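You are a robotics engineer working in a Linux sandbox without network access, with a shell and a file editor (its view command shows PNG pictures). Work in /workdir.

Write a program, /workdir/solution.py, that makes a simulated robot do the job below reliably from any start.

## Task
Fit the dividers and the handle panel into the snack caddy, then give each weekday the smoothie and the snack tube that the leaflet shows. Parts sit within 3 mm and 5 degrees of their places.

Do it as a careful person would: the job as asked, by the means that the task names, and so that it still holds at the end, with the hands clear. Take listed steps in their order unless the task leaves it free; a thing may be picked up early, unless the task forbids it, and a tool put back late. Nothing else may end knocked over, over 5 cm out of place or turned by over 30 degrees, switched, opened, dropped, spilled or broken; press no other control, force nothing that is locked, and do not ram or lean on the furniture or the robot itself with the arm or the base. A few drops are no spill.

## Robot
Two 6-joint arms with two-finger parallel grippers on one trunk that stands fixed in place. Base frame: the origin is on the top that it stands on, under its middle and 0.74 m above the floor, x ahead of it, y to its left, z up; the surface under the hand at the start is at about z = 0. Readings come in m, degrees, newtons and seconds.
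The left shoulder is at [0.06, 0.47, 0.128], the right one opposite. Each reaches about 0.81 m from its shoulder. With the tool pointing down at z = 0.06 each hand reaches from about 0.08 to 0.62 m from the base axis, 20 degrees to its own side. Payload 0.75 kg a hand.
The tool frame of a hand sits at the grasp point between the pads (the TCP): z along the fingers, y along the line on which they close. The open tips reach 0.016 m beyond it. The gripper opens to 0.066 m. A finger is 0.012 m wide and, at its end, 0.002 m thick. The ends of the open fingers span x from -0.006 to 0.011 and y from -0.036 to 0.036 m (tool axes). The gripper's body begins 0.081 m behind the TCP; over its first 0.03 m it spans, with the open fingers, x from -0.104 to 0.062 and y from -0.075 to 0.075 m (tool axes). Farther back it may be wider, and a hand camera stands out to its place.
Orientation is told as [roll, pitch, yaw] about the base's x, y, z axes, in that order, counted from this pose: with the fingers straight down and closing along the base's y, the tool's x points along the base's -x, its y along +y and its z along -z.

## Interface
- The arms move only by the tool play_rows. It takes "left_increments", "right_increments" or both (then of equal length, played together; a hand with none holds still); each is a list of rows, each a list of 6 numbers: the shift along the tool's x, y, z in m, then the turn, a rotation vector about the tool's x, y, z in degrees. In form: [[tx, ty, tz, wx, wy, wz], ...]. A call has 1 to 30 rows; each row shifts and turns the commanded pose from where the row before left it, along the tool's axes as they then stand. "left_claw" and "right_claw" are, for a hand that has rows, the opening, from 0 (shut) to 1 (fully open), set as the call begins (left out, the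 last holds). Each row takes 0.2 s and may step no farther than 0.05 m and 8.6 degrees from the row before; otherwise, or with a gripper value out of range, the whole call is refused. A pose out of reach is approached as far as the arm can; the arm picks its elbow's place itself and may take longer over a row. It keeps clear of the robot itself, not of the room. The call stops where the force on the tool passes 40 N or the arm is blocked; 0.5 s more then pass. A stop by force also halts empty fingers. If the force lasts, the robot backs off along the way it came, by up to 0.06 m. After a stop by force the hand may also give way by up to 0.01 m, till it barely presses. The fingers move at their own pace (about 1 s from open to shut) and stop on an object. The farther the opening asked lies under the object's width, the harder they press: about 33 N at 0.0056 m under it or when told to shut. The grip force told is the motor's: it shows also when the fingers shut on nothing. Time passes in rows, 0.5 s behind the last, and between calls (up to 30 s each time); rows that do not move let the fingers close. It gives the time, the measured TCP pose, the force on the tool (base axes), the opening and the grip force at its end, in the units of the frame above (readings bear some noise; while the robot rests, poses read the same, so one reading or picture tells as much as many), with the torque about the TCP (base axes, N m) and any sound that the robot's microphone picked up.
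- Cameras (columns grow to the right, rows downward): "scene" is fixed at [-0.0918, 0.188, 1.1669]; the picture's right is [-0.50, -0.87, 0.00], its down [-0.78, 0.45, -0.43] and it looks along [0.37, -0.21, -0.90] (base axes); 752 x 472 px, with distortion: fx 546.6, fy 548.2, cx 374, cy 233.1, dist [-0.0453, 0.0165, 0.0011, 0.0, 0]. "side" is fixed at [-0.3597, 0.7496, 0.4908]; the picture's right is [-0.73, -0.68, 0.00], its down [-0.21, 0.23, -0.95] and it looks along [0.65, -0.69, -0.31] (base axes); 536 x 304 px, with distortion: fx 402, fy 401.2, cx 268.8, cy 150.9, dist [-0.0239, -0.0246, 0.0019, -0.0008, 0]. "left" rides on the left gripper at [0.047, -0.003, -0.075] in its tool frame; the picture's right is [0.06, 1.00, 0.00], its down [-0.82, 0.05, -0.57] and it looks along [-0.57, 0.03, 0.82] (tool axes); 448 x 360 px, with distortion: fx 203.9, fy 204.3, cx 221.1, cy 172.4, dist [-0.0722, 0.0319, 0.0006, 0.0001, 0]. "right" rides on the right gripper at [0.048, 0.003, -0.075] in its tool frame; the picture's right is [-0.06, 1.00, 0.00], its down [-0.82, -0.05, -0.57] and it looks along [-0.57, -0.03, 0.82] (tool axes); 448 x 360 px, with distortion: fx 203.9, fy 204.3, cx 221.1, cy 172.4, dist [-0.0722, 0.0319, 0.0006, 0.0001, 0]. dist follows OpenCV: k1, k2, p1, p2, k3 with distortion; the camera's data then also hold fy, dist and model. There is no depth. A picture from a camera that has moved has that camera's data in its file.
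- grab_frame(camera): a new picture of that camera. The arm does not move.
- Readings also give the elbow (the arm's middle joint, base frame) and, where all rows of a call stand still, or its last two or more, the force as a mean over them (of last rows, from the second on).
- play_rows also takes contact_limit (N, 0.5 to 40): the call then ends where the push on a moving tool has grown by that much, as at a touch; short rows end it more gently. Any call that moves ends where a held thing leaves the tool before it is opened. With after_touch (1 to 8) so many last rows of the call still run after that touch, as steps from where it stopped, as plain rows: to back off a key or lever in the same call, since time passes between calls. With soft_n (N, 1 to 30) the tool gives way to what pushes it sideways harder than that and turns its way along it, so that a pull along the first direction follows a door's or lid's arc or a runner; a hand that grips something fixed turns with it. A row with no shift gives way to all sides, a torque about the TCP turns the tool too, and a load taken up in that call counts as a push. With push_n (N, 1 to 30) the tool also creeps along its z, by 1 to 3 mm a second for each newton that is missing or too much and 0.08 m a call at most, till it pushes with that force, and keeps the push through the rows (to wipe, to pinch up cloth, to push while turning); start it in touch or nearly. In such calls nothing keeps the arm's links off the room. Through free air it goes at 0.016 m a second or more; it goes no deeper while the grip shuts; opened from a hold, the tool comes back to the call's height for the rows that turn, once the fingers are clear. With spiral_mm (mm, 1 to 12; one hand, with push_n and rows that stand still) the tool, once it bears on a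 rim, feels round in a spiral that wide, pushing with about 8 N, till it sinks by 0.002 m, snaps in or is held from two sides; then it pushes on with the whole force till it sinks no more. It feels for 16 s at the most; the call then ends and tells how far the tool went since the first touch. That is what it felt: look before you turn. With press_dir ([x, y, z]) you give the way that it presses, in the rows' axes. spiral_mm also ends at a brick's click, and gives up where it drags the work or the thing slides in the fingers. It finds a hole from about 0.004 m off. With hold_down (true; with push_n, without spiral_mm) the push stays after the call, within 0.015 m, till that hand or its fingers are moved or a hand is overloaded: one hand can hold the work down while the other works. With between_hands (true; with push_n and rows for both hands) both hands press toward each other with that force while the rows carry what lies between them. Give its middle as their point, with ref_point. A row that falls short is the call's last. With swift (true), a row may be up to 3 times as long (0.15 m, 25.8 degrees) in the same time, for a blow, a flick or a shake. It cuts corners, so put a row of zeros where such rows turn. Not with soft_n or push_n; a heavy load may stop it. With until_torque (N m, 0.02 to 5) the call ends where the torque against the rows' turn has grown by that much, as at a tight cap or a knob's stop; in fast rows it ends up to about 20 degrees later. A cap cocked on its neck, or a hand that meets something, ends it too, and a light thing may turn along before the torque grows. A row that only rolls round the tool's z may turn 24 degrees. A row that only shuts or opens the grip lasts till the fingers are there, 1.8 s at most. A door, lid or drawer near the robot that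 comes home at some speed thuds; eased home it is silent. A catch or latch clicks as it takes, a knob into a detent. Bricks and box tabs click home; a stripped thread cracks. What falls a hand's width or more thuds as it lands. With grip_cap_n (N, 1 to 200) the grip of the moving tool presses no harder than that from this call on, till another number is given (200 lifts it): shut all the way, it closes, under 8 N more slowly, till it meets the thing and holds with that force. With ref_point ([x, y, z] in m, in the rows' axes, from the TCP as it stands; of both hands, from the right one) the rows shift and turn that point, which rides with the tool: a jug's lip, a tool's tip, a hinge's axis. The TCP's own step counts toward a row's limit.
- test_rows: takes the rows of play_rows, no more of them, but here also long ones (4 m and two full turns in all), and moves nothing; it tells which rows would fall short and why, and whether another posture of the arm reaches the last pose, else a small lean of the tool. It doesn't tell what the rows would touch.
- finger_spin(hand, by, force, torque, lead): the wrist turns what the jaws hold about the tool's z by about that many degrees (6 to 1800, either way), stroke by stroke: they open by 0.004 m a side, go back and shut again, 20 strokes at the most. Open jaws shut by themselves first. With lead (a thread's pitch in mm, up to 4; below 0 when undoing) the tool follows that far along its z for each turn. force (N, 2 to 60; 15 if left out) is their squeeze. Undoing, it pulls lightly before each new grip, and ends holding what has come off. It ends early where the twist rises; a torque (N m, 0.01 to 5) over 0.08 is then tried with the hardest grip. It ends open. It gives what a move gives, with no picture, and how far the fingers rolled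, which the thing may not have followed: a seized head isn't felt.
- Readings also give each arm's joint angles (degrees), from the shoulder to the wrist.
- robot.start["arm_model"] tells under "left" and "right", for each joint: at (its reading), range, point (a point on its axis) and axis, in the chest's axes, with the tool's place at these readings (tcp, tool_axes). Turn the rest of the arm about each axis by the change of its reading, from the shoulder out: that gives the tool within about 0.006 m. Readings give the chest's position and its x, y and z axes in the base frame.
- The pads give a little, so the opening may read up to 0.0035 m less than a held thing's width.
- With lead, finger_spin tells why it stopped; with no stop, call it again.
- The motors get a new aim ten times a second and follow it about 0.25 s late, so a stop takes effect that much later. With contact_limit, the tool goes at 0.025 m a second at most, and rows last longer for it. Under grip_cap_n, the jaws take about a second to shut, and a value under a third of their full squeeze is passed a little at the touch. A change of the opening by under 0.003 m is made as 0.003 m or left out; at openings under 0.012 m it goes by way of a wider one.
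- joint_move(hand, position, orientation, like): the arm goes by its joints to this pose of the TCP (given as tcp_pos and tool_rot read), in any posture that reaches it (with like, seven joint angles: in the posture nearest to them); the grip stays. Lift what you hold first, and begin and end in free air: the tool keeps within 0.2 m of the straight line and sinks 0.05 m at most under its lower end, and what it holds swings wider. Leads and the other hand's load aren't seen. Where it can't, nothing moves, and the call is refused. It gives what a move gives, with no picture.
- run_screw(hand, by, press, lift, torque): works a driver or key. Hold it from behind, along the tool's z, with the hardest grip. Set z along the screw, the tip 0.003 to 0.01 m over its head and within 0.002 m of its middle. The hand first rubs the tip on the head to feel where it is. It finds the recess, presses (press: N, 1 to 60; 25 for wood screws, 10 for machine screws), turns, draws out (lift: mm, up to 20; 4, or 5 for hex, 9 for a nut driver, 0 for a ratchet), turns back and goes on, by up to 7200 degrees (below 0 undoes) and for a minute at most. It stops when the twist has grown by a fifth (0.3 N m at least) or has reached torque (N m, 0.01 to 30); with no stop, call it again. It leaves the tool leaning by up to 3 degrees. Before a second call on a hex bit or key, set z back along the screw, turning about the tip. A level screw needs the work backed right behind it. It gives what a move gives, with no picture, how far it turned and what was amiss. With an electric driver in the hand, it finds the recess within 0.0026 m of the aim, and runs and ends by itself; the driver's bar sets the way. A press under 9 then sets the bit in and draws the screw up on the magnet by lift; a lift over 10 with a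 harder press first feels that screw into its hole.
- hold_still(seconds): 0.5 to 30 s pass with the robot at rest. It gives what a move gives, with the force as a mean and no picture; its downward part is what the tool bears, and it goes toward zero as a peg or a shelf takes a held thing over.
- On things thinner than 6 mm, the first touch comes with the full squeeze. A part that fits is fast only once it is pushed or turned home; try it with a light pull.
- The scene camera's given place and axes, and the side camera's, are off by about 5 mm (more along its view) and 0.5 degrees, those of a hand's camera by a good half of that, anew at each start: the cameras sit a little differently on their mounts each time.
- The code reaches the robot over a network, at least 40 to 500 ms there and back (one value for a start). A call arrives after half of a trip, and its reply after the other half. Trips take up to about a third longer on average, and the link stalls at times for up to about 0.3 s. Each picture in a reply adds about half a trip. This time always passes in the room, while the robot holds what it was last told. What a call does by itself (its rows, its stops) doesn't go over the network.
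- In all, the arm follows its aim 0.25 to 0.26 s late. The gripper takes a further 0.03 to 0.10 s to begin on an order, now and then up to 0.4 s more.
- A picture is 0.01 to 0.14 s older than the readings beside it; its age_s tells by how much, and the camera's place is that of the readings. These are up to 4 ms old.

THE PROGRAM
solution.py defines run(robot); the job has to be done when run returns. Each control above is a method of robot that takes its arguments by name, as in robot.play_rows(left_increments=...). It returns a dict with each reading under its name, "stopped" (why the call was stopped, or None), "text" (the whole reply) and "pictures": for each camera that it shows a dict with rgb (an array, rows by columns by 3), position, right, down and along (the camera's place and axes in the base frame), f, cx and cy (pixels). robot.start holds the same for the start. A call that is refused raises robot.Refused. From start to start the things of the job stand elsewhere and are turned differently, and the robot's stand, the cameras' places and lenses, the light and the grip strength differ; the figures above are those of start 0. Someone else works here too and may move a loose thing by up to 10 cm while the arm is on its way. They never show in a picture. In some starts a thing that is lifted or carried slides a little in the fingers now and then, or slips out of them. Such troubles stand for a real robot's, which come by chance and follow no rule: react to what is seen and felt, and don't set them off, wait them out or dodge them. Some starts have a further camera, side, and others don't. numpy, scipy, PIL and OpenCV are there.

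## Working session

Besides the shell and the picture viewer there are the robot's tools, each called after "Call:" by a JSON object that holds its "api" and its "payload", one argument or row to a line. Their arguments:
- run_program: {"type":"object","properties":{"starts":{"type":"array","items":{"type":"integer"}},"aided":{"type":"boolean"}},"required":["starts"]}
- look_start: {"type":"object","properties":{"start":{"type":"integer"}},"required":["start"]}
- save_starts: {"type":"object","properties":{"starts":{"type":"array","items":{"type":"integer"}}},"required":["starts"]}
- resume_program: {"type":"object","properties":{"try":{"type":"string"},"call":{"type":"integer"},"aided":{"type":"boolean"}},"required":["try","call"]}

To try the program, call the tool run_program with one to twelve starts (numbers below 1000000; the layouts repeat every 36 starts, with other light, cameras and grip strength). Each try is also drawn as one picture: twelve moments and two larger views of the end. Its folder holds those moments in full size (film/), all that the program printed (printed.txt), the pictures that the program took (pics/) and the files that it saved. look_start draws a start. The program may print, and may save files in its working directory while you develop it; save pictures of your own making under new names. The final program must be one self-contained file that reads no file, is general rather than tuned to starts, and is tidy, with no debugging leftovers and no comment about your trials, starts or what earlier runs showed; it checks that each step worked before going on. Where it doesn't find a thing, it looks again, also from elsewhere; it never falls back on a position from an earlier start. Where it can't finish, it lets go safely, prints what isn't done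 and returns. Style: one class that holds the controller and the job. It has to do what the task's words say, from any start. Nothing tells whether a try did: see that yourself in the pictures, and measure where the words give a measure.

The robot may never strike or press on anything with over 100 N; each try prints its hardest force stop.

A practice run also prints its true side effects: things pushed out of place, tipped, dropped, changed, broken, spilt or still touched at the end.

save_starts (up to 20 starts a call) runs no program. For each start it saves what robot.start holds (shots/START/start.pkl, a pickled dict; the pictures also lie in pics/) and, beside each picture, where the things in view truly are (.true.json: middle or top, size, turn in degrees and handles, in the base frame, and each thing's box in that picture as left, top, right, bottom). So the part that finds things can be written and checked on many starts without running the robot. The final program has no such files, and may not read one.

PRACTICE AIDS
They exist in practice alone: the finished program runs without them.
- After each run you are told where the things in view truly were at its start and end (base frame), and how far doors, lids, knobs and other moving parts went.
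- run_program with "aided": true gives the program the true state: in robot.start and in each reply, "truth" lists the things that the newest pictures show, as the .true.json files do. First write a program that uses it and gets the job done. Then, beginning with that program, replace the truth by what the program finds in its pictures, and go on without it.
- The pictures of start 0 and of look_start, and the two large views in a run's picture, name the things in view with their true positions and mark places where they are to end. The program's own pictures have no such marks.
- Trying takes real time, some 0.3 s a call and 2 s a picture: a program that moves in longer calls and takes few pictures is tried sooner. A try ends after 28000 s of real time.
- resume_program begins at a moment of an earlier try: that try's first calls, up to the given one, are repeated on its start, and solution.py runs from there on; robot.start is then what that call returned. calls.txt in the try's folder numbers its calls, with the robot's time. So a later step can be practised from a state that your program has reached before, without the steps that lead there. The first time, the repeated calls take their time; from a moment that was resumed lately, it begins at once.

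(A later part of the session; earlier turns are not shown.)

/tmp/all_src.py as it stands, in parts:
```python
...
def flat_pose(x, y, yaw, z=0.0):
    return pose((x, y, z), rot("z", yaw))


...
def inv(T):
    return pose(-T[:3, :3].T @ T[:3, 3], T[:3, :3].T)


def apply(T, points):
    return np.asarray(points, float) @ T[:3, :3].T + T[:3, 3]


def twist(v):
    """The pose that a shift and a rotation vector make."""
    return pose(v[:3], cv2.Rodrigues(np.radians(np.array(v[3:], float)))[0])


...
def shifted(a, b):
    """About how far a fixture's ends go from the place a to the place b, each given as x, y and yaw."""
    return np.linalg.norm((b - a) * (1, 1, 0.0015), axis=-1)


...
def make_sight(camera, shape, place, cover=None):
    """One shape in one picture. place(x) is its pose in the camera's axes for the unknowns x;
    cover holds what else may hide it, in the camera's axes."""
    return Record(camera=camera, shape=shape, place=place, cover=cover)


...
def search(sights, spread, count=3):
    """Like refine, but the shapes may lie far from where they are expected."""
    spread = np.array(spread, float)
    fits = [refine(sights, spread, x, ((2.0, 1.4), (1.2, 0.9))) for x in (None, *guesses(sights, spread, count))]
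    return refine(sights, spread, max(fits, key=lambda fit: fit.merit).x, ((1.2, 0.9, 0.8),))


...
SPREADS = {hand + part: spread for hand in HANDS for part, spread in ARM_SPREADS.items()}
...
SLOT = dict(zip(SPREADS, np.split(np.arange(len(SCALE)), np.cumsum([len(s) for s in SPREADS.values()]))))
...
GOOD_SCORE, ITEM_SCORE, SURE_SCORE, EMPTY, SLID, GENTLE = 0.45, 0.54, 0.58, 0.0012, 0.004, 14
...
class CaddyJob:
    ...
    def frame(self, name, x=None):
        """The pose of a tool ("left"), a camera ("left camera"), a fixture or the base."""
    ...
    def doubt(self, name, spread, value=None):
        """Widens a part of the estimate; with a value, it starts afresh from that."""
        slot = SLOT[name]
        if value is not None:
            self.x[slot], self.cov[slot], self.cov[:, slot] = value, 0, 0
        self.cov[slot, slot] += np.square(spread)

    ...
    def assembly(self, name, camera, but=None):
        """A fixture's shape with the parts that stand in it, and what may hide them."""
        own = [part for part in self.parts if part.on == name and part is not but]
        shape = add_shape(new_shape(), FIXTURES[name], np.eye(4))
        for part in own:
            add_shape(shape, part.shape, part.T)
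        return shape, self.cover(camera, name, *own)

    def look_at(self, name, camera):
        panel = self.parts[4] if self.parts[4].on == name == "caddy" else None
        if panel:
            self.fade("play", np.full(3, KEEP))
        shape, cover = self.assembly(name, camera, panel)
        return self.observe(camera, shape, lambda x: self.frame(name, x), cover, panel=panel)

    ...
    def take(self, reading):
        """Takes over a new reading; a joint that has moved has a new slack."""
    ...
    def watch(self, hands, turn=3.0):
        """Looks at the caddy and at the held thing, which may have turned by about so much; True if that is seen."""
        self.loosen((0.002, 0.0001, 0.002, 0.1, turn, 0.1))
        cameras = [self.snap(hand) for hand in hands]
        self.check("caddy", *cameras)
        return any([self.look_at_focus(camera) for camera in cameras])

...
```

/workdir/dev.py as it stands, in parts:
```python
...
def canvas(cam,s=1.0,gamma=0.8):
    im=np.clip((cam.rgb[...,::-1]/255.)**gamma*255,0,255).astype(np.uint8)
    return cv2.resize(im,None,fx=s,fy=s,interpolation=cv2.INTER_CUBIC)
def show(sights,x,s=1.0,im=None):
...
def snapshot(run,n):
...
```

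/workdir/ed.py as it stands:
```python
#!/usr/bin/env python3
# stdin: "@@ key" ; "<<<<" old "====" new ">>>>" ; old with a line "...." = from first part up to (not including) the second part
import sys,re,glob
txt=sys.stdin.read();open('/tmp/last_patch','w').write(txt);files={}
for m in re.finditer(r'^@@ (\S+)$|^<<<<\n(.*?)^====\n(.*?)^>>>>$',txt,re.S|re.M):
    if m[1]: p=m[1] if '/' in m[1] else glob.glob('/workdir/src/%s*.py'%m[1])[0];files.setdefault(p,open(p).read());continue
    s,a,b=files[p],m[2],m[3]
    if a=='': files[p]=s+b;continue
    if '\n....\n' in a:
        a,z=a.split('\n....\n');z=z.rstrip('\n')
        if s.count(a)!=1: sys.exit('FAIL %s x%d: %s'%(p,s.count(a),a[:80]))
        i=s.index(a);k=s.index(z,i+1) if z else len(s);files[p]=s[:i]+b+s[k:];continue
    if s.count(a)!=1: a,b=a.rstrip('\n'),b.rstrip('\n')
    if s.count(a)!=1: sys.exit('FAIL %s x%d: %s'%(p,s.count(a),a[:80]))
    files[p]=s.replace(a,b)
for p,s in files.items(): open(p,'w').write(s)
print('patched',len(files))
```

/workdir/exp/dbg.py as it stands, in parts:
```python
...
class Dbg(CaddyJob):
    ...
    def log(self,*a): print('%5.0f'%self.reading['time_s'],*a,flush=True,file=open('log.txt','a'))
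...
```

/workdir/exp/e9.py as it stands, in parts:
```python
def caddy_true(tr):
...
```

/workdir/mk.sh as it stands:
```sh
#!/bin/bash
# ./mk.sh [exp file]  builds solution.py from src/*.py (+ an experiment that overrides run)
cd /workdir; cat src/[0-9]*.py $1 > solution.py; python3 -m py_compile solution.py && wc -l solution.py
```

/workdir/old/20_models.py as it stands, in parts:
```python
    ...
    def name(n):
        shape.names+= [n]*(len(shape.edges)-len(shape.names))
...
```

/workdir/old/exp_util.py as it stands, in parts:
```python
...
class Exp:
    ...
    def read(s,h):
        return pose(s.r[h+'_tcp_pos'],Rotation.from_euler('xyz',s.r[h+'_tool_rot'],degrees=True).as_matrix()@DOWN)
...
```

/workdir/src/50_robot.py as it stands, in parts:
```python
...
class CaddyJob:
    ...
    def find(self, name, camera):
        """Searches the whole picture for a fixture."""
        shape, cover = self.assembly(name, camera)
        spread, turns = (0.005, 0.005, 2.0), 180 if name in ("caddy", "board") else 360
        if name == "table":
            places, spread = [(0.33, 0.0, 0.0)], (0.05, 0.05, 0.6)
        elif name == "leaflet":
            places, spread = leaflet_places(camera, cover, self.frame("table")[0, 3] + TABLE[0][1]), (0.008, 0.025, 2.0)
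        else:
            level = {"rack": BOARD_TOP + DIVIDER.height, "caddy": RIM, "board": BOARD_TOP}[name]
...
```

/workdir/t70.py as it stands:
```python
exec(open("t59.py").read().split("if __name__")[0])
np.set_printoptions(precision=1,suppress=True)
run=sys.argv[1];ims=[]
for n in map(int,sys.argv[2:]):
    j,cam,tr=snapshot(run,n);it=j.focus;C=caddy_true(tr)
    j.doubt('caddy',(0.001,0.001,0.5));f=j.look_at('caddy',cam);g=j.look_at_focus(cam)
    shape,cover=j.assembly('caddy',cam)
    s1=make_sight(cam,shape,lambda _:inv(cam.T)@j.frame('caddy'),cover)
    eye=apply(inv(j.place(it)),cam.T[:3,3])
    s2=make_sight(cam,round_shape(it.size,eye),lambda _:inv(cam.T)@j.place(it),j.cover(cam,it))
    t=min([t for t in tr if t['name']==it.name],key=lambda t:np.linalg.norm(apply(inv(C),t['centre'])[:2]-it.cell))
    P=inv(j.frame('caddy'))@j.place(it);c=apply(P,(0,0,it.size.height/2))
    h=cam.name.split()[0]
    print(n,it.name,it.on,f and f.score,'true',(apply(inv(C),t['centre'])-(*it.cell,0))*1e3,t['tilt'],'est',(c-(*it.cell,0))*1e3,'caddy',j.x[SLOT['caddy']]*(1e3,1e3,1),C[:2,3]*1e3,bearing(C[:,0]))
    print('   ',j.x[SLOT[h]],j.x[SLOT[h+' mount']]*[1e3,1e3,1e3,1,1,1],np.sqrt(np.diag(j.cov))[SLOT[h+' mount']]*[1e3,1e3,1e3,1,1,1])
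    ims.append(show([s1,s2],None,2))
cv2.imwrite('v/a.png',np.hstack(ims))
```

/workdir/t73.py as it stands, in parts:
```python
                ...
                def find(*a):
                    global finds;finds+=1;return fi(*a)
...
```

```bash
cd /workdir && python3 - <<'E'
exec(open("t59.py").read().split("if __name__")[0])
np.set_printoptions(precision=1,suppress=True)
for run,ns in(('036_start949470',(20,60,80,89,109,204)),('034_start579126',(20,60,88,123)),('034_start720178',(20,93,))):
  for n in ns:
    j,cam,tr=snapshot(run,n)
    c=[t for t in tr if 'caddy' in t['name']]
    if not c: continue
    c=c[0];C=inv(flat_pose(*c['centre'][:2],c['yaw']))
    print(run,n,c,(j.x[SLOT['caddy']]*(1e3,1e3,1)))
    print('    ',[(t['name'][:3],*(apply(C,t['centre'])*1e3).round(1).tolist()[:2]) for t in tr if np.linalg.norm(apply(C,t['centre'])[:2])<0.13 and t is not c])
E
python3 t70.py 036_start949470 89 109
```

```text
036_start949470 20 {'name': 'snack caddy', 'centre': [0.251, -0.002, 0.028], 'size': [0.264, 0.116, 0.056], 'yaw': -178.0, 'tilt': 0, 'foot_top_z': [0.0, 0.056]} [252.5  -1.4 182.1]
     [('div', -74.1, -0.4)]
036_start949470 60 {'name': 'snack caddy', 'centre': [0.249, 0.002, 0.028], 'size': [0.264, 0.116, 0.056], 'yaw': -177.0, 'tilt': 0, 'foot_top_z': [0.0, 0.056]} [251.7   2.6 183.5]
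     [('div', 75.2, 2.1), ('div', 26.1, 0.6), ('div', -24.0, 0.3), ('div', -74.1, -0.1)]
036_start949470 80 {'name': 'snack caddy', 'centre': [0.248, 0.001, 0.028], 'size': [0.264, 0.116, 0.056], 'yaw': -177.0, 'tilt': 0, 'foot_top_z': [0.0, 0.056]} [249.4   4.1 183. ]
     [('div', 75.1, -0.9), ('div', 26.0, -0.4), ('div', -24.1, -0.7), ('div', -75.2, -1.1), ('han', 0.9, -1.1)]
036_start949470 89 {'name': 'snack caddy', 'centre': [0.248, 0.001, 0.028], 'size': [0.264, 0.116, 0.056], 'yaw': -177.0, 'tilt': 0, 'foot_top_z': [0.0, 0.056]} [248.7   4.4 183. ]
     [('div', 75.1, -0.9), ('div', 26.0, -0.4), ('div', -24.1, -0.7), ('div', -75.2, -1.1), ('han', 0.9, -1.1), ('blu', -0.7, 25.1)]
036_start949470 109 {'name': 'snack caddy', 'centre': [0.248, 0.001, 0.028], 'size': [0.264, 0.116, 0.056], 'yaw': -177.0, 'tilt': 0, 'foot_top_z': [0.0, 0.056]} [249.2   5.2 183.3]
     [('div', 75.1, -0.9), ('div', 26.0, -0.4), ('div', -24.1, -0.7), ('div', -75.2, -1.1), ('han', 0.9, -1.1), ('str', 51.4, 25.3), ('man', -49.8, 24.6), ('blu', -0.7, 25.1)]
036_start949470 204 {'name': 'snack caddy', 'centre': [0.248, 0.001, 0.028], 'size': [0.264, 0.116, 0.056], 'yaw': -177.0, 'tilt': 0, 'foot_top_z': [0.0, 0.056]} [251.8   1.4 183.4]
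     [('div', 75.1, -0.9), ('div', 26.0, -0.4), ('div', -24.1, -0.7), ('div', -75.2, -1.1), ('han', 0.9, -1.1), ('str', 51.4, 25.3), ('man', -49.8, 24.6), ('blu', -0.7, 25.1), ('str', -99.8, 26.3), ('man', 99.5, 25.8), ('rai', -97.5, -26.9), ('pis', -49.6, -28.4), ('apr', 0.6, -26.1), ('cas', 49.7, -25.6), ('alm', 100.8, -26.3)]
034_start579126 20 {'name': 'snack caddy', 'centre': [0.231, -0.074, 0.028], 'size': [0.264, 0.116, 0.056], 'yaw': 163.0, 'tilt': 0, 'foot_top_z': [0.0, 0.056]} [229.8 -77.1 163. ]
     []
034_start579126 60 {'name': 'snack caddy', 'centre': [0.231, -0.072, 0.028], 'size': [0.264, 0.116, 0.056], 'yaw': 164.0, 'tilt': 0, 'foot_top_z': [0.0, 0.056]} [232.1 -73.  164.4]
     [('div', 74.3, -1.6), ('div', 26.0, 0.2), ('div', -23.8, -0.6), ('div', -74.7, -0.6)]
034_start579126 88 {'name': 'snack caddy', 'centre': [0.23, -0.073, 0.028], 'size': [0.264, 0.116, 0.056], 'yaw': 165.0, 'tilt': 0, 'foot_top_z': [0.0, 0.056]} [228.1 -72.4 164.2]
     [('div', 73.8, -0.9), ('div', 25.0, -0.5), ('div', -24.7, -0.4), ('div', -75.7, 0.4), ('han', 0.0, -0.0), ('blu', -1.4, 24.5)]
034_start579126 123 {'name': 'snack caddy', 'centre': [0.23, -0.073, 0.028], 'size': [0.264, 0.116, 0.056], 'yaw': 165.0, 'tilt': 0, 'foot_top_z': [0.0, 0.056]} [230.7 -74.7 164.5]
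     [('div', 73.8, -0.9), ('div', 25.0, -0.5), ('div', -24.7, -0.4), ('div', -75.7, 0.4), ('han', 0.0, -0.0), ('str', -101.1, 25.7), ('man', 100.3, 23.8), ('blu', -1.4, 24.5), ('man', -51.1, 24.6)]
034_start720178 20 {'name': 'snack caddy', 'centre': [0.384, -0.046, 0.028], 'size': [0.264, 0.116, 0.056], 'yaw': -102.0, 'tilt': 0, 'foot_top_z': [0.0, 0.056]} [391.7 -45.2 258. ]
     []
034_start720178 93 {'name': 'snack caddy', 'centre': [0.381, -0.057, 0.028], 'size': [0.264, 0.116, 0.056], 'yaw': -103.0, 'tilt': 0, 'foot_top_z': [0.0, 0.056]} [383.3 -57.7 257.1]
     [('div', 75.0, -0.1), ('div', 25.7, -0.2), ('div', -24.5, -0.5), ('div', -75.0, 0.1), ('han', 1.0, 0.2), ('blu', 0.7, 23.8)]
89 blueberry smoothie caddy 0.7263396153641709 true [-0.4 -1.5 56. ] 0 est [-1.   0.5 55.6] caddy [248.9   4.4 183. ] [248.3   0.4] -176.9711769659008
    [ 1.4 -0.  -0.2 -1.9 -1.8 -4.5] [-2.2 -1.2 -2.1 -0.4 -0.2 -0.1] [0.3 0.3 0.4 0.2 0.2 0.1]
109 strawberry smoothie caddy 0.7435902218331764 true [ 1.7 -1.3 56. ] 0 est [ 0.9  0.8 55.7] caddy [249.4   4.9 183.4] [248.3   0.4] -176.9711769659008
    [ 1.4  0.1 -0.2 -1.9 -1.9 -4.6] [-2.1 -1.3 -2.1 -0.4 -0.2 -0.1] [0.3 0.3 0.4 0.1 0.2 0.1]
```

View /workdir/v/a.png

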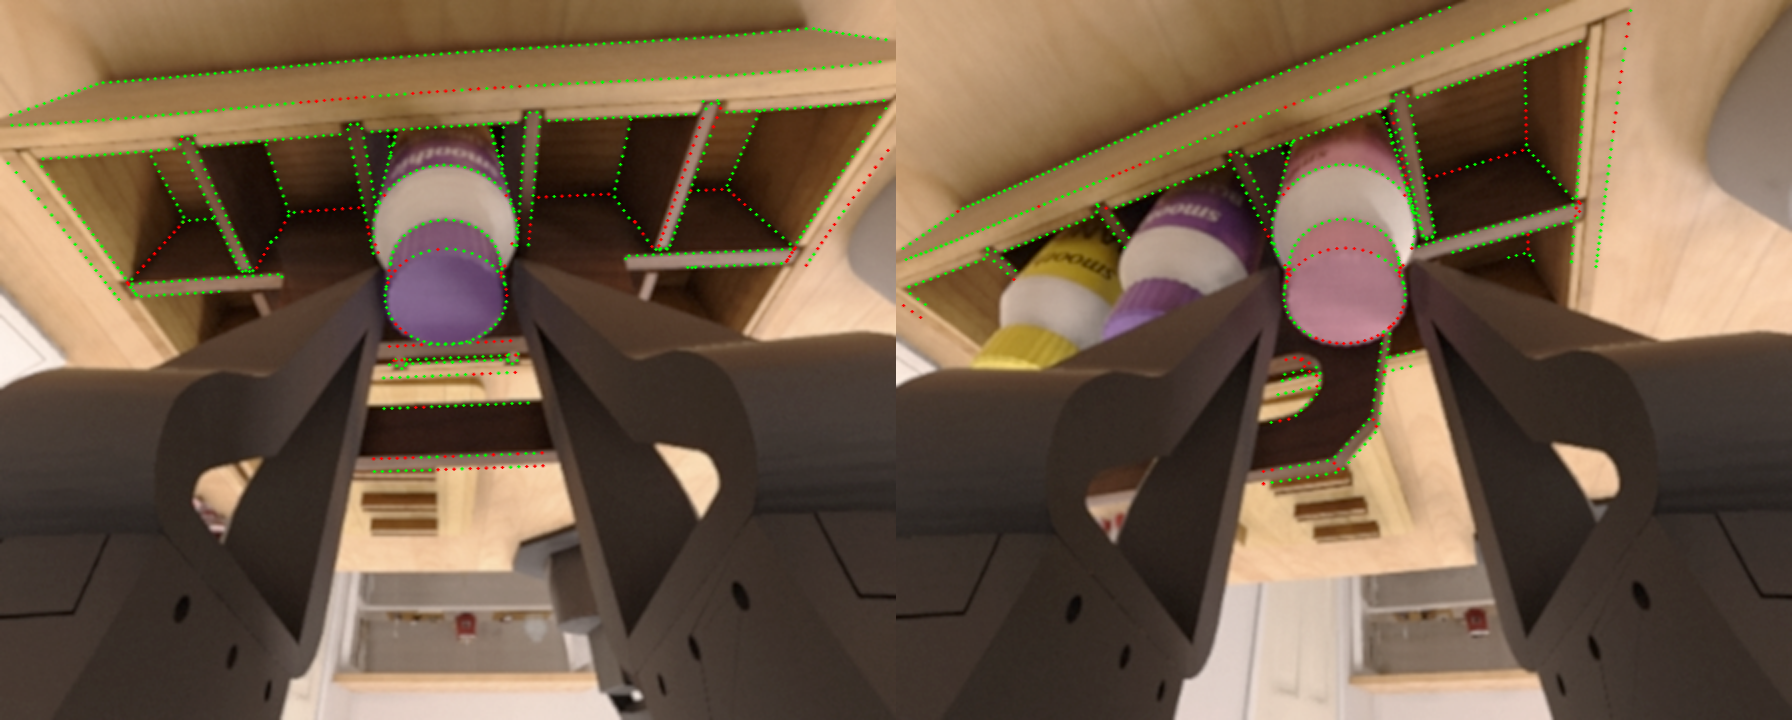

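```bash
cd /workdir && cat b.sh; grep -n "lstsq" -A3 *.py exp/*.py | grep -v '^solution' | cut -c1-220 | grep -E 'measure|t59|exp/' ; cat measure.py
```

```text
#!/bin/bash
cd /workdir; cat exp/dbg.py exp/${1:-e3}.py > exp/_e.py; ./mk.sh exp/_e.py
t59.py:15:    v=np.linalg.lstsq(np.array(A),np.array(b),rcond=None)[0]
t59.py-16-    return flat_pose(*(c+v[:2]/1e3),yaw+v[2])
t59.py-17-def off(tr,item):
t59.py-18-    C=caddy_true(tr)
exp/_e.py:109:    v=np.linalg.lstsq(np.array(A),np.array(b),rcond=None)[0]
exp/_e.py-110-    return flat_pose(*(c+v[:2]/1e3),yaw+v[2])
exp/_e.py-111-def verdict(tr):
exp/_e.py-112-    C=inv(caddy_true(tr));bad=[];worst=0
exp/e3.py:13:    v=np.linalg.lstsq(np.array(A),np.array(b),rcond=None)[0]
exp/e3.py-14-    return flat_pose(*(c+v[:2]/1e3),yaw+v[2])
exp/e3.py-15-def verdict(tr):
exp/e3.py-16-    C=inv(caddy_true(tr));bad=[];worst=0
exp/e9.py:13:    v=np.linalg.lstsq(np.array(A),np.array(b),rcond=None)[0]
exp/e9.py-14-    return flat_pose(*(c+v[:2]/1e3),yaw+v[2])
exp/e9.py-15-def verdict(tr):
exp/e9.py-16-    C=inv(caddy_true(tr));bad=[];worst=0
# rows: start | caddy start x y yaw | caddy end x y yaw | 4 dividers x y yaw | panel x y yaw | 10 items x y (reply order); all heights read as seated
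import sys,numpy as np
names='str man blu str man rai pis apr cas alm'.split()
want={'str':[(-100,26),(50,26)],'man':[(-50,26),(100,26)],'blu':[(0,26)],'rai':[(-100,-26)],'pis':[(-50,-26)],'apr':[(0,-26)],'cas':[(50,-26)],'alm':[(100,-26)]}
wrap=lambda a,p:(a+p/2)%p-p/2
for l in sys.stdin:
    s,c0,c,d,p,i=[np.array(x.split(),float) for x in l.split('|')]
    a=np.radians(c[2]);R=np.array([[np.cos(a),np.sin(a)],[-np.sin(a),np.cos(a)]]);loc=lambda v:R@(v[:2]-c[:2])
    d=d.reshape(4,3);dl=sorted(map(loc,d),key=lambda v:v[0])
    dp=max([np.hypot(v[0]-g,v[1]) for v,g in zip(dl,(-75,-25,25,75))]+[np.hypot(*loc(p))])
    da=max(abs(wrap(np.r_[d[:,2]-90,p[2]]-c[2],180)))
    it=max(min(np.hypot(*(loc(v)-w)) for w in want[n]) for n,v in zip(names,i.reshape(10,2)))
    print(int(s[0]),'parts %.1f mm %d deg; snacks %.1f mm; caddy moved %.0f mm %d deg'%(dp,da,it,np.hypot(*(c-c0)[:2]),abs(wrap(c[2]-c0[2],360))))
```

```bash
cd /workdir && cp t59.py /tmp/t59_old.py && sed -i 's|return flat_pose(\*(c+v\[:2\]/1e3),yaw+v\[2\])|return flat_pose(*c,yaw)@flat_pose(*v[:2]/1e3,v[2])|' t59.py exp/e3.py exp/e9.py && grep -n "flat_pose(\*c,yaw)@" t59.py exp/e3.py exp/e9.py && python3 t61.py 034,035,036 && cat > t75.py <<'E'
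exec(open("/tmp/t59_old.py").read().split("if __name__")[0]);old=caddy_true
exec(open("t59.py").read().split("if __name__")[0])
np.set_printoptions(precision=2,suppress=True);fix={}
for a in sys.argv[1:]:
    rows=pickle.load(open('/tmp/t73_%s.pkl'%a,'rb'))
    for r in rows:
        if r[:2] not in fix:
            tr=snapshot(*r[:2])[2];fix[r[:2]]=(inv(old(tr))@caddy_true(tr))[:2,3]*1e3 if old(tr) is not None else np.zeros(2)
    for k,nm in((2,'held'),(3,'rest')):
        A=np.array([r[k]+fix[r[:2]] for r in rows]);d=np.linalg.norm(A,axis=1)
        print(a,nm,np.sqrt(np.nanmean(A**2,0)),'>1.2:',(d>1.2).sum(),'>1.5:',(d>1.5).sum(),'max %.1f'%np.nanmax(d),'bad',[(r[0],r[1]) for r in rows if r[6]])
E
python3 t75.py old k90 k98
```

```text
t59.py:16:    return flat_pose(*c,yaw)@flat_pose(*v[:2]/1e3,v[2])
exp/e3.py:14:    return flat_pose(*c,yaw)@flat_pose(*v[:2]/1e3,v[2])
exp/e9.py:14:    return flat_pose(*c,yaw)@flat_pose(*v[:2]/1e3,v[2])
start251272 89 blu -10 k 7 foot [ 0.6 -0.3] 2.8 rest [ 2.4 -0.1] true [ 1.9 -0.2] end [-2.1 -1.2]
start251272 92 blu -10 k 7 foot [-0.6 -0.5] 1.8 rest [-1.2 -0.8] true [-2.1 -1.2] end [-2.1 -1.2]
start251272 143 apr -30 k 5 foot [-0.1 -0.1] 2.1 rest [ 2.2 -0.5] true [ 2.7 -0.2] end [0.6 1.9]
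start251272 146 apr -30 k 10 foot [0.6 0.6] 0.0 rest [1.4 1.7] true [2.  1.9] end [0.6 1.9]
start251272 148 apr -30 k 3 foot [ 0.2 -0.3] -0.1 rest [0.5 0.9] true [0.6 1.9] end [0.6 1.9]
start451430 155 rai 30 k 7 foot [-0.9  0.3] -0.7 rest [-1.9  0.4] true [-2.1  0.9] end [-2.1  0.9]
start451430 209 apr 20 k 9 foot [1.1 0.3] 2.3 rest [2.9 0.7] true [2.2 0.1] end [ 0.  -0.4]
start720178 93 blu 30 k 3 foot [0.4 0.7] 1.9 rest [0.  0.1] true [1.7 1.5] end [1.7 1.5]
start720178 127 man 0 k 9 foot [1.3 0.1] 1.7 rest [ 3.3 -0.7] true [4.1 0.7] end [0.6 1.5]
start720178 132 man 0 k 12 foot [0.7 0.6] 1.4 rest [-2.3  0.5] true [-1.5  0.9] end [0.6 1.5]
start720178 144 apr 20 k 4 foot [ 0.3 -0.1] 1.3 rest [ 1.5 -0.9] true [ 1.8 -1.3] end [ 1.8 -1.3]
start902843 140 pis 10 k 7 foot [1.  0.4] 1.3 rest [1.9 0.6] true [2.8 0.3] end [2.8 0.3]
start6085 151 alm 0 k 10 foot [ 0.6 -0.4] 0.6 rest [ 1.4 -0.9] true [ 1.5 -1.6] end [ 1.5 -1.6]
start824438 130 apr 20 k 6 foot [ 0.7 -0.8] 2.3 rest [ 2.1 -0.4] true [0.7 0. ] end [1.4 1.3]
start824438 133 apr 20 k 6 foot [-0.4  0.3] -0.1 rest [-4.3 -0.3] true [-3.4 -0.3] end [1.4 1.3]
start908568 107 man 0 k 17 foot [-1.5 -1.1] 0.9 rest [-1.4 -2.4] true [-1.4 -2.3] end [0.4 0.3]
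start273463 107 str 0 k 4 foot [ 0.2 -0.8] -1.7 rest [1.5 0.1] true [2.  0.7] end [1.9 0.5]
start273463 126 man 0 k 5 foot [ 0.2 -0.8] -0.0 rest [ 3.2 -0.1] true [3.6 0.8] end [-0.3  1.5]
start273463 138 apr 20 k 9 foot [-0.1  0.5] 0.7 rest [2.9 0.1] true [2.1 0.7] end [0.6 1.1]
start273463 151 pis 10 k 8 foot [-0.2  0.5] 1.1 rest [1. 2.] true [1.4 1.4] end [0.9 0.1]
start273463 172 rai 20 k 15 foot [0.8 1.8] 3.2 rest [-5.4  1. ] true [-5.5 -0.4] end [-1.   1.8]
start273463 175 rai 20 k 8 foot [-0.   0.8] 1.8 rest [-2.2 -0.4] true [-2.3 -0.9] end [-1.   1.8]
start273463 178 rai 20 k 11 foot [0.5 1.1] 2.4 rest [-1.2  2.2] true [-1.   1.8] end [-1.   1.8]
start700928 141 rai 0 k 7 foot [-0.7 -0.3] 1.8 rest [-2. -1.] true [-0.9 -1.1] end [-0.1 -1.7]
start949470 149 rai -10 k 6 foot [0.7 0.2] 1.3 rest [ 1.2 -0.7] true [ 1.7 -1.3] end [ 1.7 -1.3]
smoothie 135 regrips 5 rounds [ 0  0  0 26 27 23 19 16  9  5  6  1  1  1  0  0  0  1] rest-true [-0.27 -0.09]±[0.6  0.44] foot-true [-0.11 -0.12]±[0.82 0.59] end-true [-0.02 -0.01]±[0.06 0.1 ] end [0.04 0.07]±[0.87 0.71]
tube 135 regrips 11 rounds [ 0  0  0 15 22 15 16 22 17 10  9  4  1  0  1  1  0  0  1  0  0  0  1] rest-true [0.01 0.06]±[0.72 0.51] foot-true [0.02 0.08]±[0.97 0.7 ] end-true [-0.01 -0.01]±[0.04 0.06] end [ 0.12 -0.08]±[0.79 0.76]
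old held [0.57 0.68] >1.2: 22 >1.5: 9 max 2.4 bad []
old rest [0.57 0.64] >1.2: 19 >1.5: 10 max 2.1 bad []
k90 held [0.55 0.63] >1.2: 17 >1.5: 6 max 2.3 bad [('034_start451430', 209), ('036_start949470', 203)]
k90 rest [0.57 0.7 ] >1.2: 29 >1.5: 13 max 2.4 bad [('034_start451430', 209), ('036_start949470', 203)]
k98 held [0.53 0.66] >1.2: 15 >1.5: 6 max 2.3 bad [('034_start451430', 209), ('036_start273463', 138), ('036_start949470', 203)]
k98 rest [0.57 0.7 ] >1.2: 27 >1.5: 13 max 2.4 bad [('034_start451430', 209), ('036_start273463', 138), ('036_start949470', 203)]
```

```bash
cd /workdir && rm -rf old/src_play && cp -r src old/src_play && cp old/src_c12/*.py src/ && cat > t76.py <<'E'
exec(open("t59.py").read().split("if __name__")[0])
np.set_printoptions(precision=1,suppress=True)
run=sys.argv[1];ims=[]
for n in map(int,sys.argv[2:]):
    j,cam,tr=snapshot(run,n);C=caddy_true(tr);h=cam.name.split()[0]
    j.doubt('caddy',(0.001,0.001,0.5));f=j.look_at('caddy',cam)
    shape,cover=j.assembly('caddy',cam);T=inv(cam.T)@j.frame('caddy')
    s1=make_sight(cam,shape,lambda _:T,cover)
    s2=make_sight(cam,shape,lambda v:T@twist(v),cover);g=search([s2],(0.005,0.005,0.005,2,2,2),8)
    print(n,f and '%.2f'%f.score,'free %.2f'%g.score,g.x*(1e3,1e3,1e3,1,1,1),'caddy',j.x[SLOT['caddy']]*(1e3,1e3,1),C[:2,3]*1e3)
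    print('   q',j.arms[h].q,'err',j.x[SLOT[h]],np.sqrt(np.diag(j.cov))[SLOT[h]],'slack',j.x[SLOT[h+' slack']],j.x[SLOT[h+' mount']]*[1e3,1e3,1e3,1,1,1])
    ims.append(np.vstack([show([s1],None,1.3),show([s2],g.x,1.3)]))
cv2.imwrite('v/a.png',np.hstack(ims))
E
python3 t76.py 036_start949470 180 182 183; python3 t76.py 036_start949470 180 182 183 >/dev/null; grep -E 'obs [0-9]+ left' runs/036_start949470/log.txt | sed -E 's/ +/ /g' | cut -c1-90 | head -50
```

```text
180 0.57 free 0.56 [ 0.1  0.3  0.3  0.6 -0.1 -0. ] caddy [248.7   5.6 183.2] [247.7   1.6]
   q [-64.8  16.4  67.9  -5.8  86.   20.8] err [-0.4  0.1 -0.   2.2  0.   0.6] [0.1 0.2 0.2 0.1 0.2 0.3] slack [-0.1 -0.  -0.1  0.1  0.5  0.1] [ 4.  -0.9  3.1  0.  -0.  -0.1]
182 0.51 free 0.53 [-0.6  1.   0.5  1.2  0.6  0.3] caddy [247.9  11.5 182.8] [247.7   1.6]
   q [-65.1  16.8  83.4  -5.4  69.2  21.5] err [-0.5  0.2 -0.1  2.2  0.1  0.6] [0.1 0.2 0.2 0.1 0.2 0.3] slack [-0.1 -0.  -0.   0.6  1.7  0.1] [ 4.  -0.8  3.1  0.1 -0.  -0. ]
183 None free 0.48 [-3.   9.6  2.2  2.5  1.   0.2] caddy [247.7  12.3 182.8] [247.7   1.6]
   q [-65.1  17.3  86.4  -5.2  65.3  21.8] err [-0.5  0.2 -0.1  2.2  0.1  0.6] [0.1 0.2 0.2 0.1 0.2 0.3] slack [-0.1 -0.  -0.   0.6  0.3  0.1] [ 4.  -0.8  3.1  0.1  0.  -0. ]
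 7 obs 7 left e6 0.97/142 [ 0.8 -3.9 -3.3] [ 0.1 -0.1 0.1]
 47 obs 15 left e262 0.66/244 [-12.4 1.6 -2.3] [-0.8 1.6 2.5]
 50 obs 16 left e262 0.65/208 [ 0.2 0.4 -0.2] [-0.1 -0.1 0.2]
 67 obs 19 left e66 0.68/165 [-0.7 -0.6 1.9] [ 0.9 -0.1 -0.2]
 67 obs 19 left e36 0.65/80 [-1.7 -0. -0.5] [0.1 1. 0.1]
 69 obs 21 left e66 0.67/188 [-0.6 1.1 0.4] [ 0. -0. 0.1]
 69 obs 21 left e36 0.64/79 [-1. -0. 0.2] [ 0. -0.1 0. ]
 78 obs 24 left e66 0.65/184 [-1. 0.4 -0.4] [ 0. 0.1 -0.1]
 82 obs 26 left e102 0.66/277 [0.5 0.4 0.3] [ 0. -0. -0.1]
 82 obs 26 left e36 0.75/64 [ 0.3 -0. 1.4] [ 0.1 1.6 -0. ]
 90 obs 27 left e226 0.65/244 [-0.3 1.5 -0.9] [ 0. 0.3 -0. ]
 92 obs 28 left e226 0.68/217 [0.1 0.1 0.1] [-0. 0.1 0. ]
 108 obs 31 left e102 0.64/316 [0.7 0.5 1. ] [ 0. 0. -0.3]
 108 obs 31 left e36 0.67/80 [-0.2 0.1 -0.7] [ 0.1 -1.2 0.1]
 112 obs 33 left e102 0.64/321 [-0.3 0.2 0.1] [ 0. 0.1 -0. ]
 112 obs 33 left e36 0.69/83 [-0.3 0. -0.5] [ 0.1 -1.1 0. ]
 121 obs 36 left e102 0.64/242 [-1.6 0.5 -1.2] [-0.1 0.4 0.1]
 125 obs 38 left e138 0.66/399 [0.9 0.6 1.2] [ 0.1 -0.2 -0.2]
 125 obs 38 left e36 0.81/68 [0.1 0.2 0.1] [ 0. 0. -0.]
 132 obs 39 left e190 0.67/196 [-1.4 -0.4 -0.6] [-0.2 0.2 -0. ]
 134 obs 40 left e190 0.70/212 [ 0.2 -0.3 0.1] [-0.1 0.1 0.2]
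 150 obs 43 left e138 0.61/400 [0.7 0.5 0.4] [-0.1 0.1 0. ]
 150 obs 43 left e36 0.66/80 [-0.6 0. -0.4] [ 0.1 -0.9 0.1]
 153 obs 45 left e138 0.61/395 [-0.1 0.2 0.1] [-0. -0. 0.1]
 153 obs 45 left e36 0.68/79 [-0.7 -0. 0.6] [-0. 0.7 0. ]
 165 obs 48 left e138 0.63/248 [-0.1 0. -0.5] [-0.1 -0.1 -0.1]
 169 obs 50 left e174 0.63/454 [-0.1 -0.1 0.2] [-0. -0. -0.]
 169 obs 50 left e36 0.83/71 [0.1 0.2 0.4] [ 0. -0.1 -0.1]
 177 obs 51 left e154 0.65/124 [-0.6 -0.1 -0.4] [-0.1 -0. -0. ]
 178 obs 52 left e154 0.66/144 [ 0.3 -0.5 0.3] [-0.2 -0.2 -0. ]
 194 obs 55 left e174 0.64/413 [ 1.1 0.6 -0.4] [-0.1 0.1 0.1]
 194 obs 55 left e36 0.66/79 [-0.5 0. 0.2] [ 0. -0.6 0.1]
 197 obs 57 left e174 0.62/371 [-0.2 0.4 0. ] [-0. 0.1 0.1]
 197 obs 57 left e36 0.66/79 [-0.7 -0. 1. ] [-0. 0.8 -0. ]
 205 obs 60 left e174 0.64/386 [ 0.5 0.1 -0.1] [-0.1 -0.1 0. ]
 205 obs 60 left e36 0.65/77 [-0.5 -0. 1.2] [-0. 0.6 0. ]
 209 obs 62 left e174 0.63/376 [ 0.1 0.4 -0.1] [ 0. -0. 0.1]
 209 obs 62 left e36 0.66/81 [-0.3 0.1 -0.5] [ 0.1 -0.8 -0. ]
 220 obs 65 left e174 0.60/228 [-0.2 0.4 0.1] [-0. -0.1 0.1]
 224 obs 67 left e210 0.53/315 [-0.3 0.5 -0.2] [ 0.3 -0.1 -0. ]
 224 obs 67 left e36 0.81/66 [-0. 0.6 -0.5] [-0.1 -0.2 -0. ]
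 236 obs 68 left e118 0.69/90 [-1.5 0.5 -1.1] [0.1 0.4 0.2]
 237 obs 69 left e118 0.72/97 [-0.5 -0.4 -0.3] [-0.1 0.2 0.1]
 252 obs 72 left e210 0.70/224 [-1.1 -0.1 0.4] [0. 0.2 0.2]
 252 obs 72 left e114 0.65/58 [0.4 0. 0.4] [-0. 0.3 -0.1]
 255 obs 74 left e210 0.69/228 [-0.2 0.1 -0.2] [-0. 0.1 0.1]
 255 obs 74 left e114 0.61/55 [ 0.2 -0.1 0.4] [-0.1 0.2 -0. ]
 264 obs 77 left e210 0.72/261 [ 0.4 -0.1 -0.3] [-0. -0.1 0.1]
 269 obs 79 left e324 0.71/335 [-0. -0.1 -0.1] [0.1 0. 0.3]
 269 obs 79 left e114 0.68/62 [0.2 0.3 0.4] [-0.1 0.2 0. ]
```

View /workdir/v/a.png

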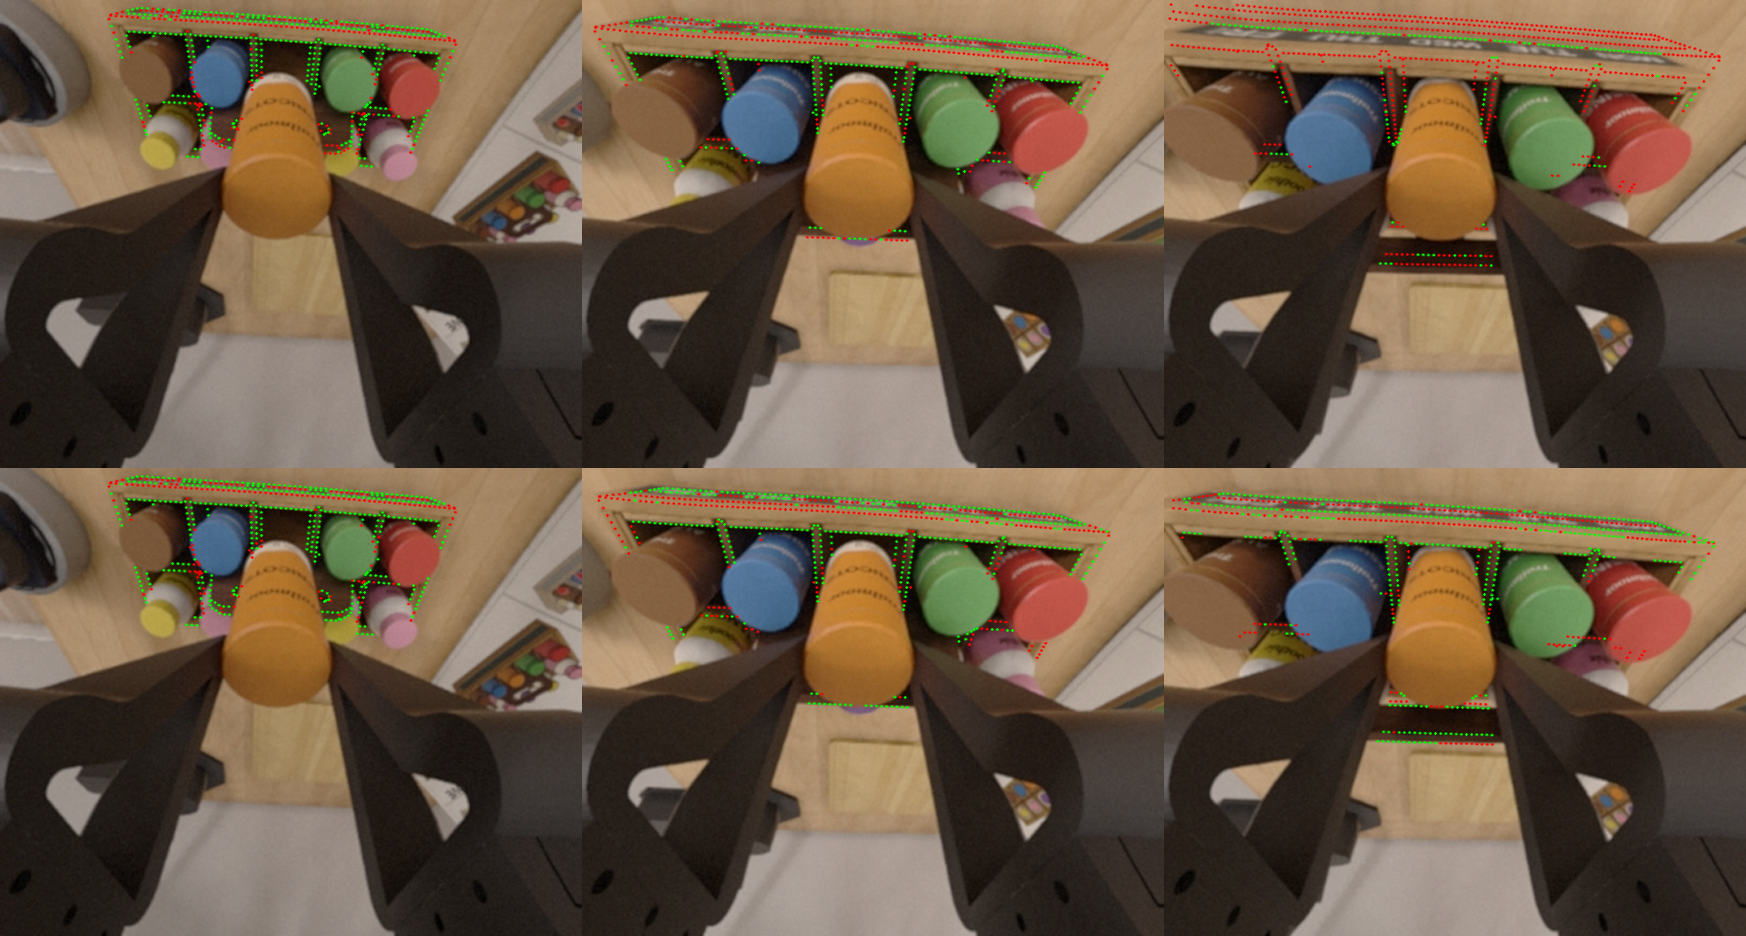

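```bash
cd /workdir && cat > t77.py <<'E'
import glob,re,numpy as np
for f in sorted(glob.glob('runs/0[23][0-9]_*/log.txt')):
    if int(f[5:8])<26: continue
    L=open(f).read().split('\n');out=[]
    for i,l in enumerate(L):
        m=re.search(r'find caddy (\d+) (\w+)',l)
        if not m: continue
        obs=[x for x in L[max(0,i-4):i] if re.search(r'obs %s '%m[1],x)]
        if len(obs)<2 or 'scene' in obs[0]: continue
        s=[float(re.search(r'(\d\.\d+)/',x)[1]) for x in obs]
        out.append('%s%s:%s%.0f>%.0f%s'%(m[1],obs[0].split()[3][0],'F' if 'FAILED' in obs[0] else '',s[0]*100,s[-1]*100,'T' if 'TROUBLE' in L[i+1] else ''))
    if out: print(f[5:-8],*out)
E
python3 t77.py | cut -c1-260
```

```text
026_start102 20r:F76>77T 23r:F75>75T 26r:F75>76T 29r:F75>76T 32r:F73>74T 35r:F76>76T 38r:F75>75T 41r:F75>76T
026_start103 118r:57>56 135r:54>54
026_start97 151r:57>57 152r:54>55
027_start75 123r:F77>77
027_start78 151l:52>53T
028_start88 135r:55>55
029_start90 197r:F64>69
030_start101 191l:F60>60
030_start98 194l:F64>65 196l:57>65 198l:F66>74
031_start109 184l:F62>63
033_start588045 164r:56>56 165r:57>58 166r:57>57 167r:58>58 168r:56>56 170r:54>56 183r:54>54 187r:58>58
033_start904589 168l:57>58
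034_start114329 205l:F61>61
034_start251272 144r:58>58 147r:58>57
034_start451430 179l:F52>53T 203l:57>62 214l:57>57
034_start463460 126r:F69>67
034_start514113 162r:58>58 196r:57>60
034_start720178 66r:58>57 143r:58>58 171r:52>55 172r:57>57 177r:56>56
035_start114329 176l:F69>69 180l:F62>64
035_start854753 107r:F63>64
036_start273463 149r:54>54 150r:51>51 152r:58>58 166r:55>56 198r:52>56 201r:55>56 202r:52>52 204r:55>57
036_start378046 185l:57>57
036_start700928 113r:F63>61
036_start949470 140r:54>55 143r:56>59 180l:57>57 181l:50>51 182l:51>52 183l:F48>58T 186l:53>54 187l:50>51 188l:52>52 189l:50>51 190l:F59>61T 196l:52>62 204l:55>58
```

```bash
cd /workdir && ./ed.py <<'E'
@@ 50
<<<<
        """Searches the whole picture for a fixture."""
====
        """Searches the whole picture for a fixture; gives the fit, if any."""
>>>>
<<<<
        if not fit or fit.score < GOOD_SCORE or fit.support < 25:
            return False
====
        if not fit or fit.score < GOOD_SCORE or fit.support < 25:
            return None
>>>>
<<<<
        if self.look_at(name, camera):
            return True
....
    def look_at_focus(
====
        closer = self.look_at(name, camera)
        if closer or fit.score < SURE_SCORE:
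            return closer
        # A clear sighting that is not credible shows that the camera's own place is known less well than thought.
        owner = camera.name.split()[0]
        self.doubt(owner, SPREADS[owner])
        return self.look_at(name, camera)

>>>>
<<<<
        fits = [self.look_at(name, camera) for camera in cameras]
....
        # Either it has been moved
====
        score = max(fit.score if fit else 0 for fit in [self.look_at(name, camera) for camera in cameras])
        if score > SURE_SCORE:
            return
        x, cov = self.x.copy(), self.cov.copy()
        found = next(filter(None, (self.find(name, camera) for camera in cameras)), None)
        if not found or shifted(x[SLOT[name]], self.x[SLOT[name]]) < 0.012:
            if not found or found.score < score + 0.03:
                self.x, self.cov = x, cov
                for camera in cameras:
                    camera.T = self.frame(camera.name)
            if found or score:
                return
>>>>
@@ exp/dbg.py
<<<<
self.log('  find',name,camera.n,r,
====
self.log('  find',name,camera.n,bool(r),
>>>>
E
R=036_start9494,036_start27,034_start45,034_start51,034_start72,033_start588
(SRC=old/src_c12 python3 t73.py old2 $R > /tmp/o1.txt 2>&1 & sleep 3; python3 t73.py keep $R > /tmp/o2.txt 2>&1; wait); cat /tmp/o1.txt /tmp/o2.txt; python3 - <<'E'
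import pickle,numpy as np
np.set_printoptions(precision=1,suppress=True)
D=[pickle.load(open('/tmp/t73_%s.pkl'%a,'rb')) for a in('old2','keep')]
for rs in zip(*D):
    if rs[0][5] or rs[1][5]: print(rs[0][0],rs[0][1],*['| %s %s %.2f f%d b%d'%r[2:7] for r in rs])
E
```

```text
patched 2
old2 held 57 rms [0.64 0.81] >1.5: 8 >2: 2 max 2.4
old2 rest 57 rms [0.61 0.65] >1.5: 6 >2: 1 max 2.1
score 0.656 finds 16 bad 0 cpu 217
keep held 57 rms [0.64 0.81] >1.5: 8 >2: 2 max 2.4
keep rest 57 rms [0.6  0.66] >1.5: 6 >2: 1 max 2.1
score 0.656 finds 17 bad 0 cpu 225
033_start588045 189 | [-0.7  0.2] [-0.1  0.2] 0.58 f1 b0 | [-0.7  0.2] [-0.1  0.2] 0.58 f2 b0
034_start451430 209 | [-0.5 -2.3] [-0.8 -0.7] 0.62 f1 b0 | [-0.5 -2.3] [-0.8 -0.7] 0.62 f1 b0
034_start514113 164 | [ 0.4 -0.3] [ 0.7 -0.6] 0.63 f1 b0 | [ 0.4 -0.3] [ 0.7 -0.6] 0.63 f1 b0
034_start514113 201 | [-0.4 -0.2] [-0.5 -0.1] 0.67 f1 b0 | [-0.4 -0.2] [-0.5 -0.1] 0.67 f1 b0
034_start720178 144 | [-0.6 -0.8] [-0.4 -0.3] 0.62 f1 b0 | [-0.6 -0.7] [-0.4 -0.2] 0.62 f1 b0
034_start720178 173 | [-1.5 -0.3] [ 0.  -0.7] 0.60 f2 b0 | [-1.5 -0.3] [ 0.  -0.6] 0.60 f2 b0
034_start720178 183 | [ 0.8 -0.3] [ 1.5 -0.6] 0.60 f1 b0 | [ 0.8 -0.3] [ 1.5 -0.6] 0.60 f1 b0
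036_start273463 151 | [ 0.2 -0.5] [-0.7  0.2] 0.56 f2 b0 | [ 0.2 -0.4] [0.4 1. ] 0.56 f2 b0
036_start273463 172 | [-0.9  0.8] [-1.5  0.3] 0.60 f1 b0 | [-0.9  0.8] [-1.5  0.3] 0.59 f1 b0
036_start273463 203 | [ 1.6 -0.4] [0.8 0.6] 0.55 f3 b0 | [ 1.5 -0.4] [0.7 0.5] 0.55 f3 b0
036_start949470 149 | [-0.7 -0.4] [-0.8  0.2] 0.60 f1 b0 | [-0.7 -0.4] [-0.8  0.2] 0.60 f1 b0
036_start949470 203 | [-0.6 -1. ] [-0.3 -0.2] 0.61 f1 b0 | [-0.6 -1. ] [-0.3 -0.2] 0.61 f1 b0
```

```bash
cd /workdir && cat > t78.py <<'E'
exec(open("t59.py").read().split("if __name__")[0])
np.set_printoptions(precision=1,suppress=True)
for run,ns in(('036_start949470',range(180,184)),('036_start949470',range(186,191)),('034_start451430',range(176,180)),('027_start78',range(148,152))):
    j=None
    for n in ns:
        try: k,cam,tr=snapshot(run,n)
        except Exception as e: print(run,n,repr(e));break
        if j is None: j=k
        else: j.take(k.reading)
        cam.T=j.frame(cam.name);j.snap=lambda h:cam;it=j.focus;msg=''
        try: j.watch([it.on],1)
        except RuntimeError as e: msg=str(e)
        print(run,n,cam.name[:5],j.x[SLOT['caddy']]*(1e3,1e3,1),caddy_true(tr)[:2,3]*1e3 if caddy_true(tr) is not None else '',msg)
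E
SRC=old/src_c12 python3 t78.py; echo; python3 t78.py
```

```text
036_start949470 180 left  [248.4   6.6 183.1] [247.7   1.6] 
036_start949470 181 left  [248.   10.4 182.8] [247.7   1.6] 
036_start949470 182 left  [247.7  12.3 182.8] [247.7   1.6] 
036_start949470 183 left  [247.7  12.3 182.8] [247.7   1.6] the caddy is not where it was
036_start949470 186 left  [248.9   9.5 183.3] [247.7   1.6] 
036_start949470 187 left  [248.5  13.4 183.1] [247.7   1.6] 
036_start949470 188 left  [248.3  13.6 183.1] [247.7   1.6] 
036_start949470 189 left  [246.8  14.4 183.4] [247.7   1.6] 
036_start949470 190 left  [250.1   1.9 183.6] [247.7   1.6] the caddy is not where it was
034_start451430 176 left  [288.2   4.1 194. ] [289.6   2.9] 
034_start451430 177 left  [288.9   4.2 194. ] [289.6   2.9] 
034_start451430 178 left  [287.4   5.7 194.3] [289.6   2.9] 
034_start451430 179 left  [287.4   5.7 194.3] [289.6   2.9] the caddy is not where it was
027_start78 148 left  [252.9   0.7 182.3] [251.  -1.] 
027_start78 149 left  [253.   -0.8 182.3] [251.  -1.] 
027_start78 150 left  [251.4  -0.9 182.6] [251.  -1.] 
027_start78 151 left  [251.4   7.5 182. ] [251.  -1.] 

036_start949470 180 left  [248.6   5.6 183.2] [247.7   1.6] 
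036_start949470 181 left  [248.2   8.7 182.9] [247.7   1.6] 
036_start949470 182 left  [247.9  10.9 182.9] [247.7   1.6] 
036_start949470 183 left  [247.9  10.9 182.9] [247.7   1.6] the caddy is not where it was
036_start949470 186 left  [249.2   9.  183.3] [247.7   1.6] 
036_start949470 187 left  [248.6  13.  183.1] [247.7   1.6] 
036_start949470 188 left  [248.3  13.5 183.1] [247.7   1.6] 
036_start949470 189 left  [247.   14.3 183.5] [247.7   1.6] 
036_start949470 190 left  [250.    2.  183.6] [247.7   1.6] the caddy is not where it was
034_start451430 176 left  [288.2   4.1 194. ] [289.6   2.9] 
034_start451430 177 left  [288.9   4.2 194. ] [289.6   2.9] 
034_start451430 178 left  [287.8   5.1 194.2] [289.6   2.9] 
034_start451430 179 left  [287.8   5.1 194.2] [289.6   2.9] the caddy is not where it was
027_start78 148 left  [252.9   0.7 182.3] [251.  -1.] 
027_start78 149 left  [253.   -0.8 182.3] [251.  -1.] 
027_start78 150 left  [251.4  -0.9 182.6] [251.  -1.] 
027_start78 151 left  [251.4   7.5 182. ] [251.  -1.] 
```

```bash
cd /workdir && cat > t79.py <<'E'
exec(open("t59.py").read().split("if __name__")[0])
np.set_printoptions(precision=1,suppress=True);ims=[]
for run,n,box in(('036_start949470',182,(0,0,224,70)),('036_start949470',190,(0,0,224,70)),('034_start451430',178,(0,0,224,70))):
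    j,cam,tr=snapshot(run,n);j.doubt('caddy',(0.001,0.001,0.5))
    f=j.look_at('caddy',cam) or j.find('caddy',cam)
    shape,cover=j.assembly('caddy',cam);T=inv(cam.T)@j.frame('caddy')
    s1=make_sight(cam,shape,lambda _:T,cover);S=4
    a=canvas(cam,S);b=show([s1],None,S);x0,y0,x1,y1=np.multiply(box,S)
    if n==190: y0+=100;y1+=100
    ims.append(np.hstack([a[y0:y1,x0:x1],b[y0:y1,x0:x1]]))
cv2.imwrite('v/a.png',np.vstack(ims))
E
python3 t79.py
```

```text
(no output)
```

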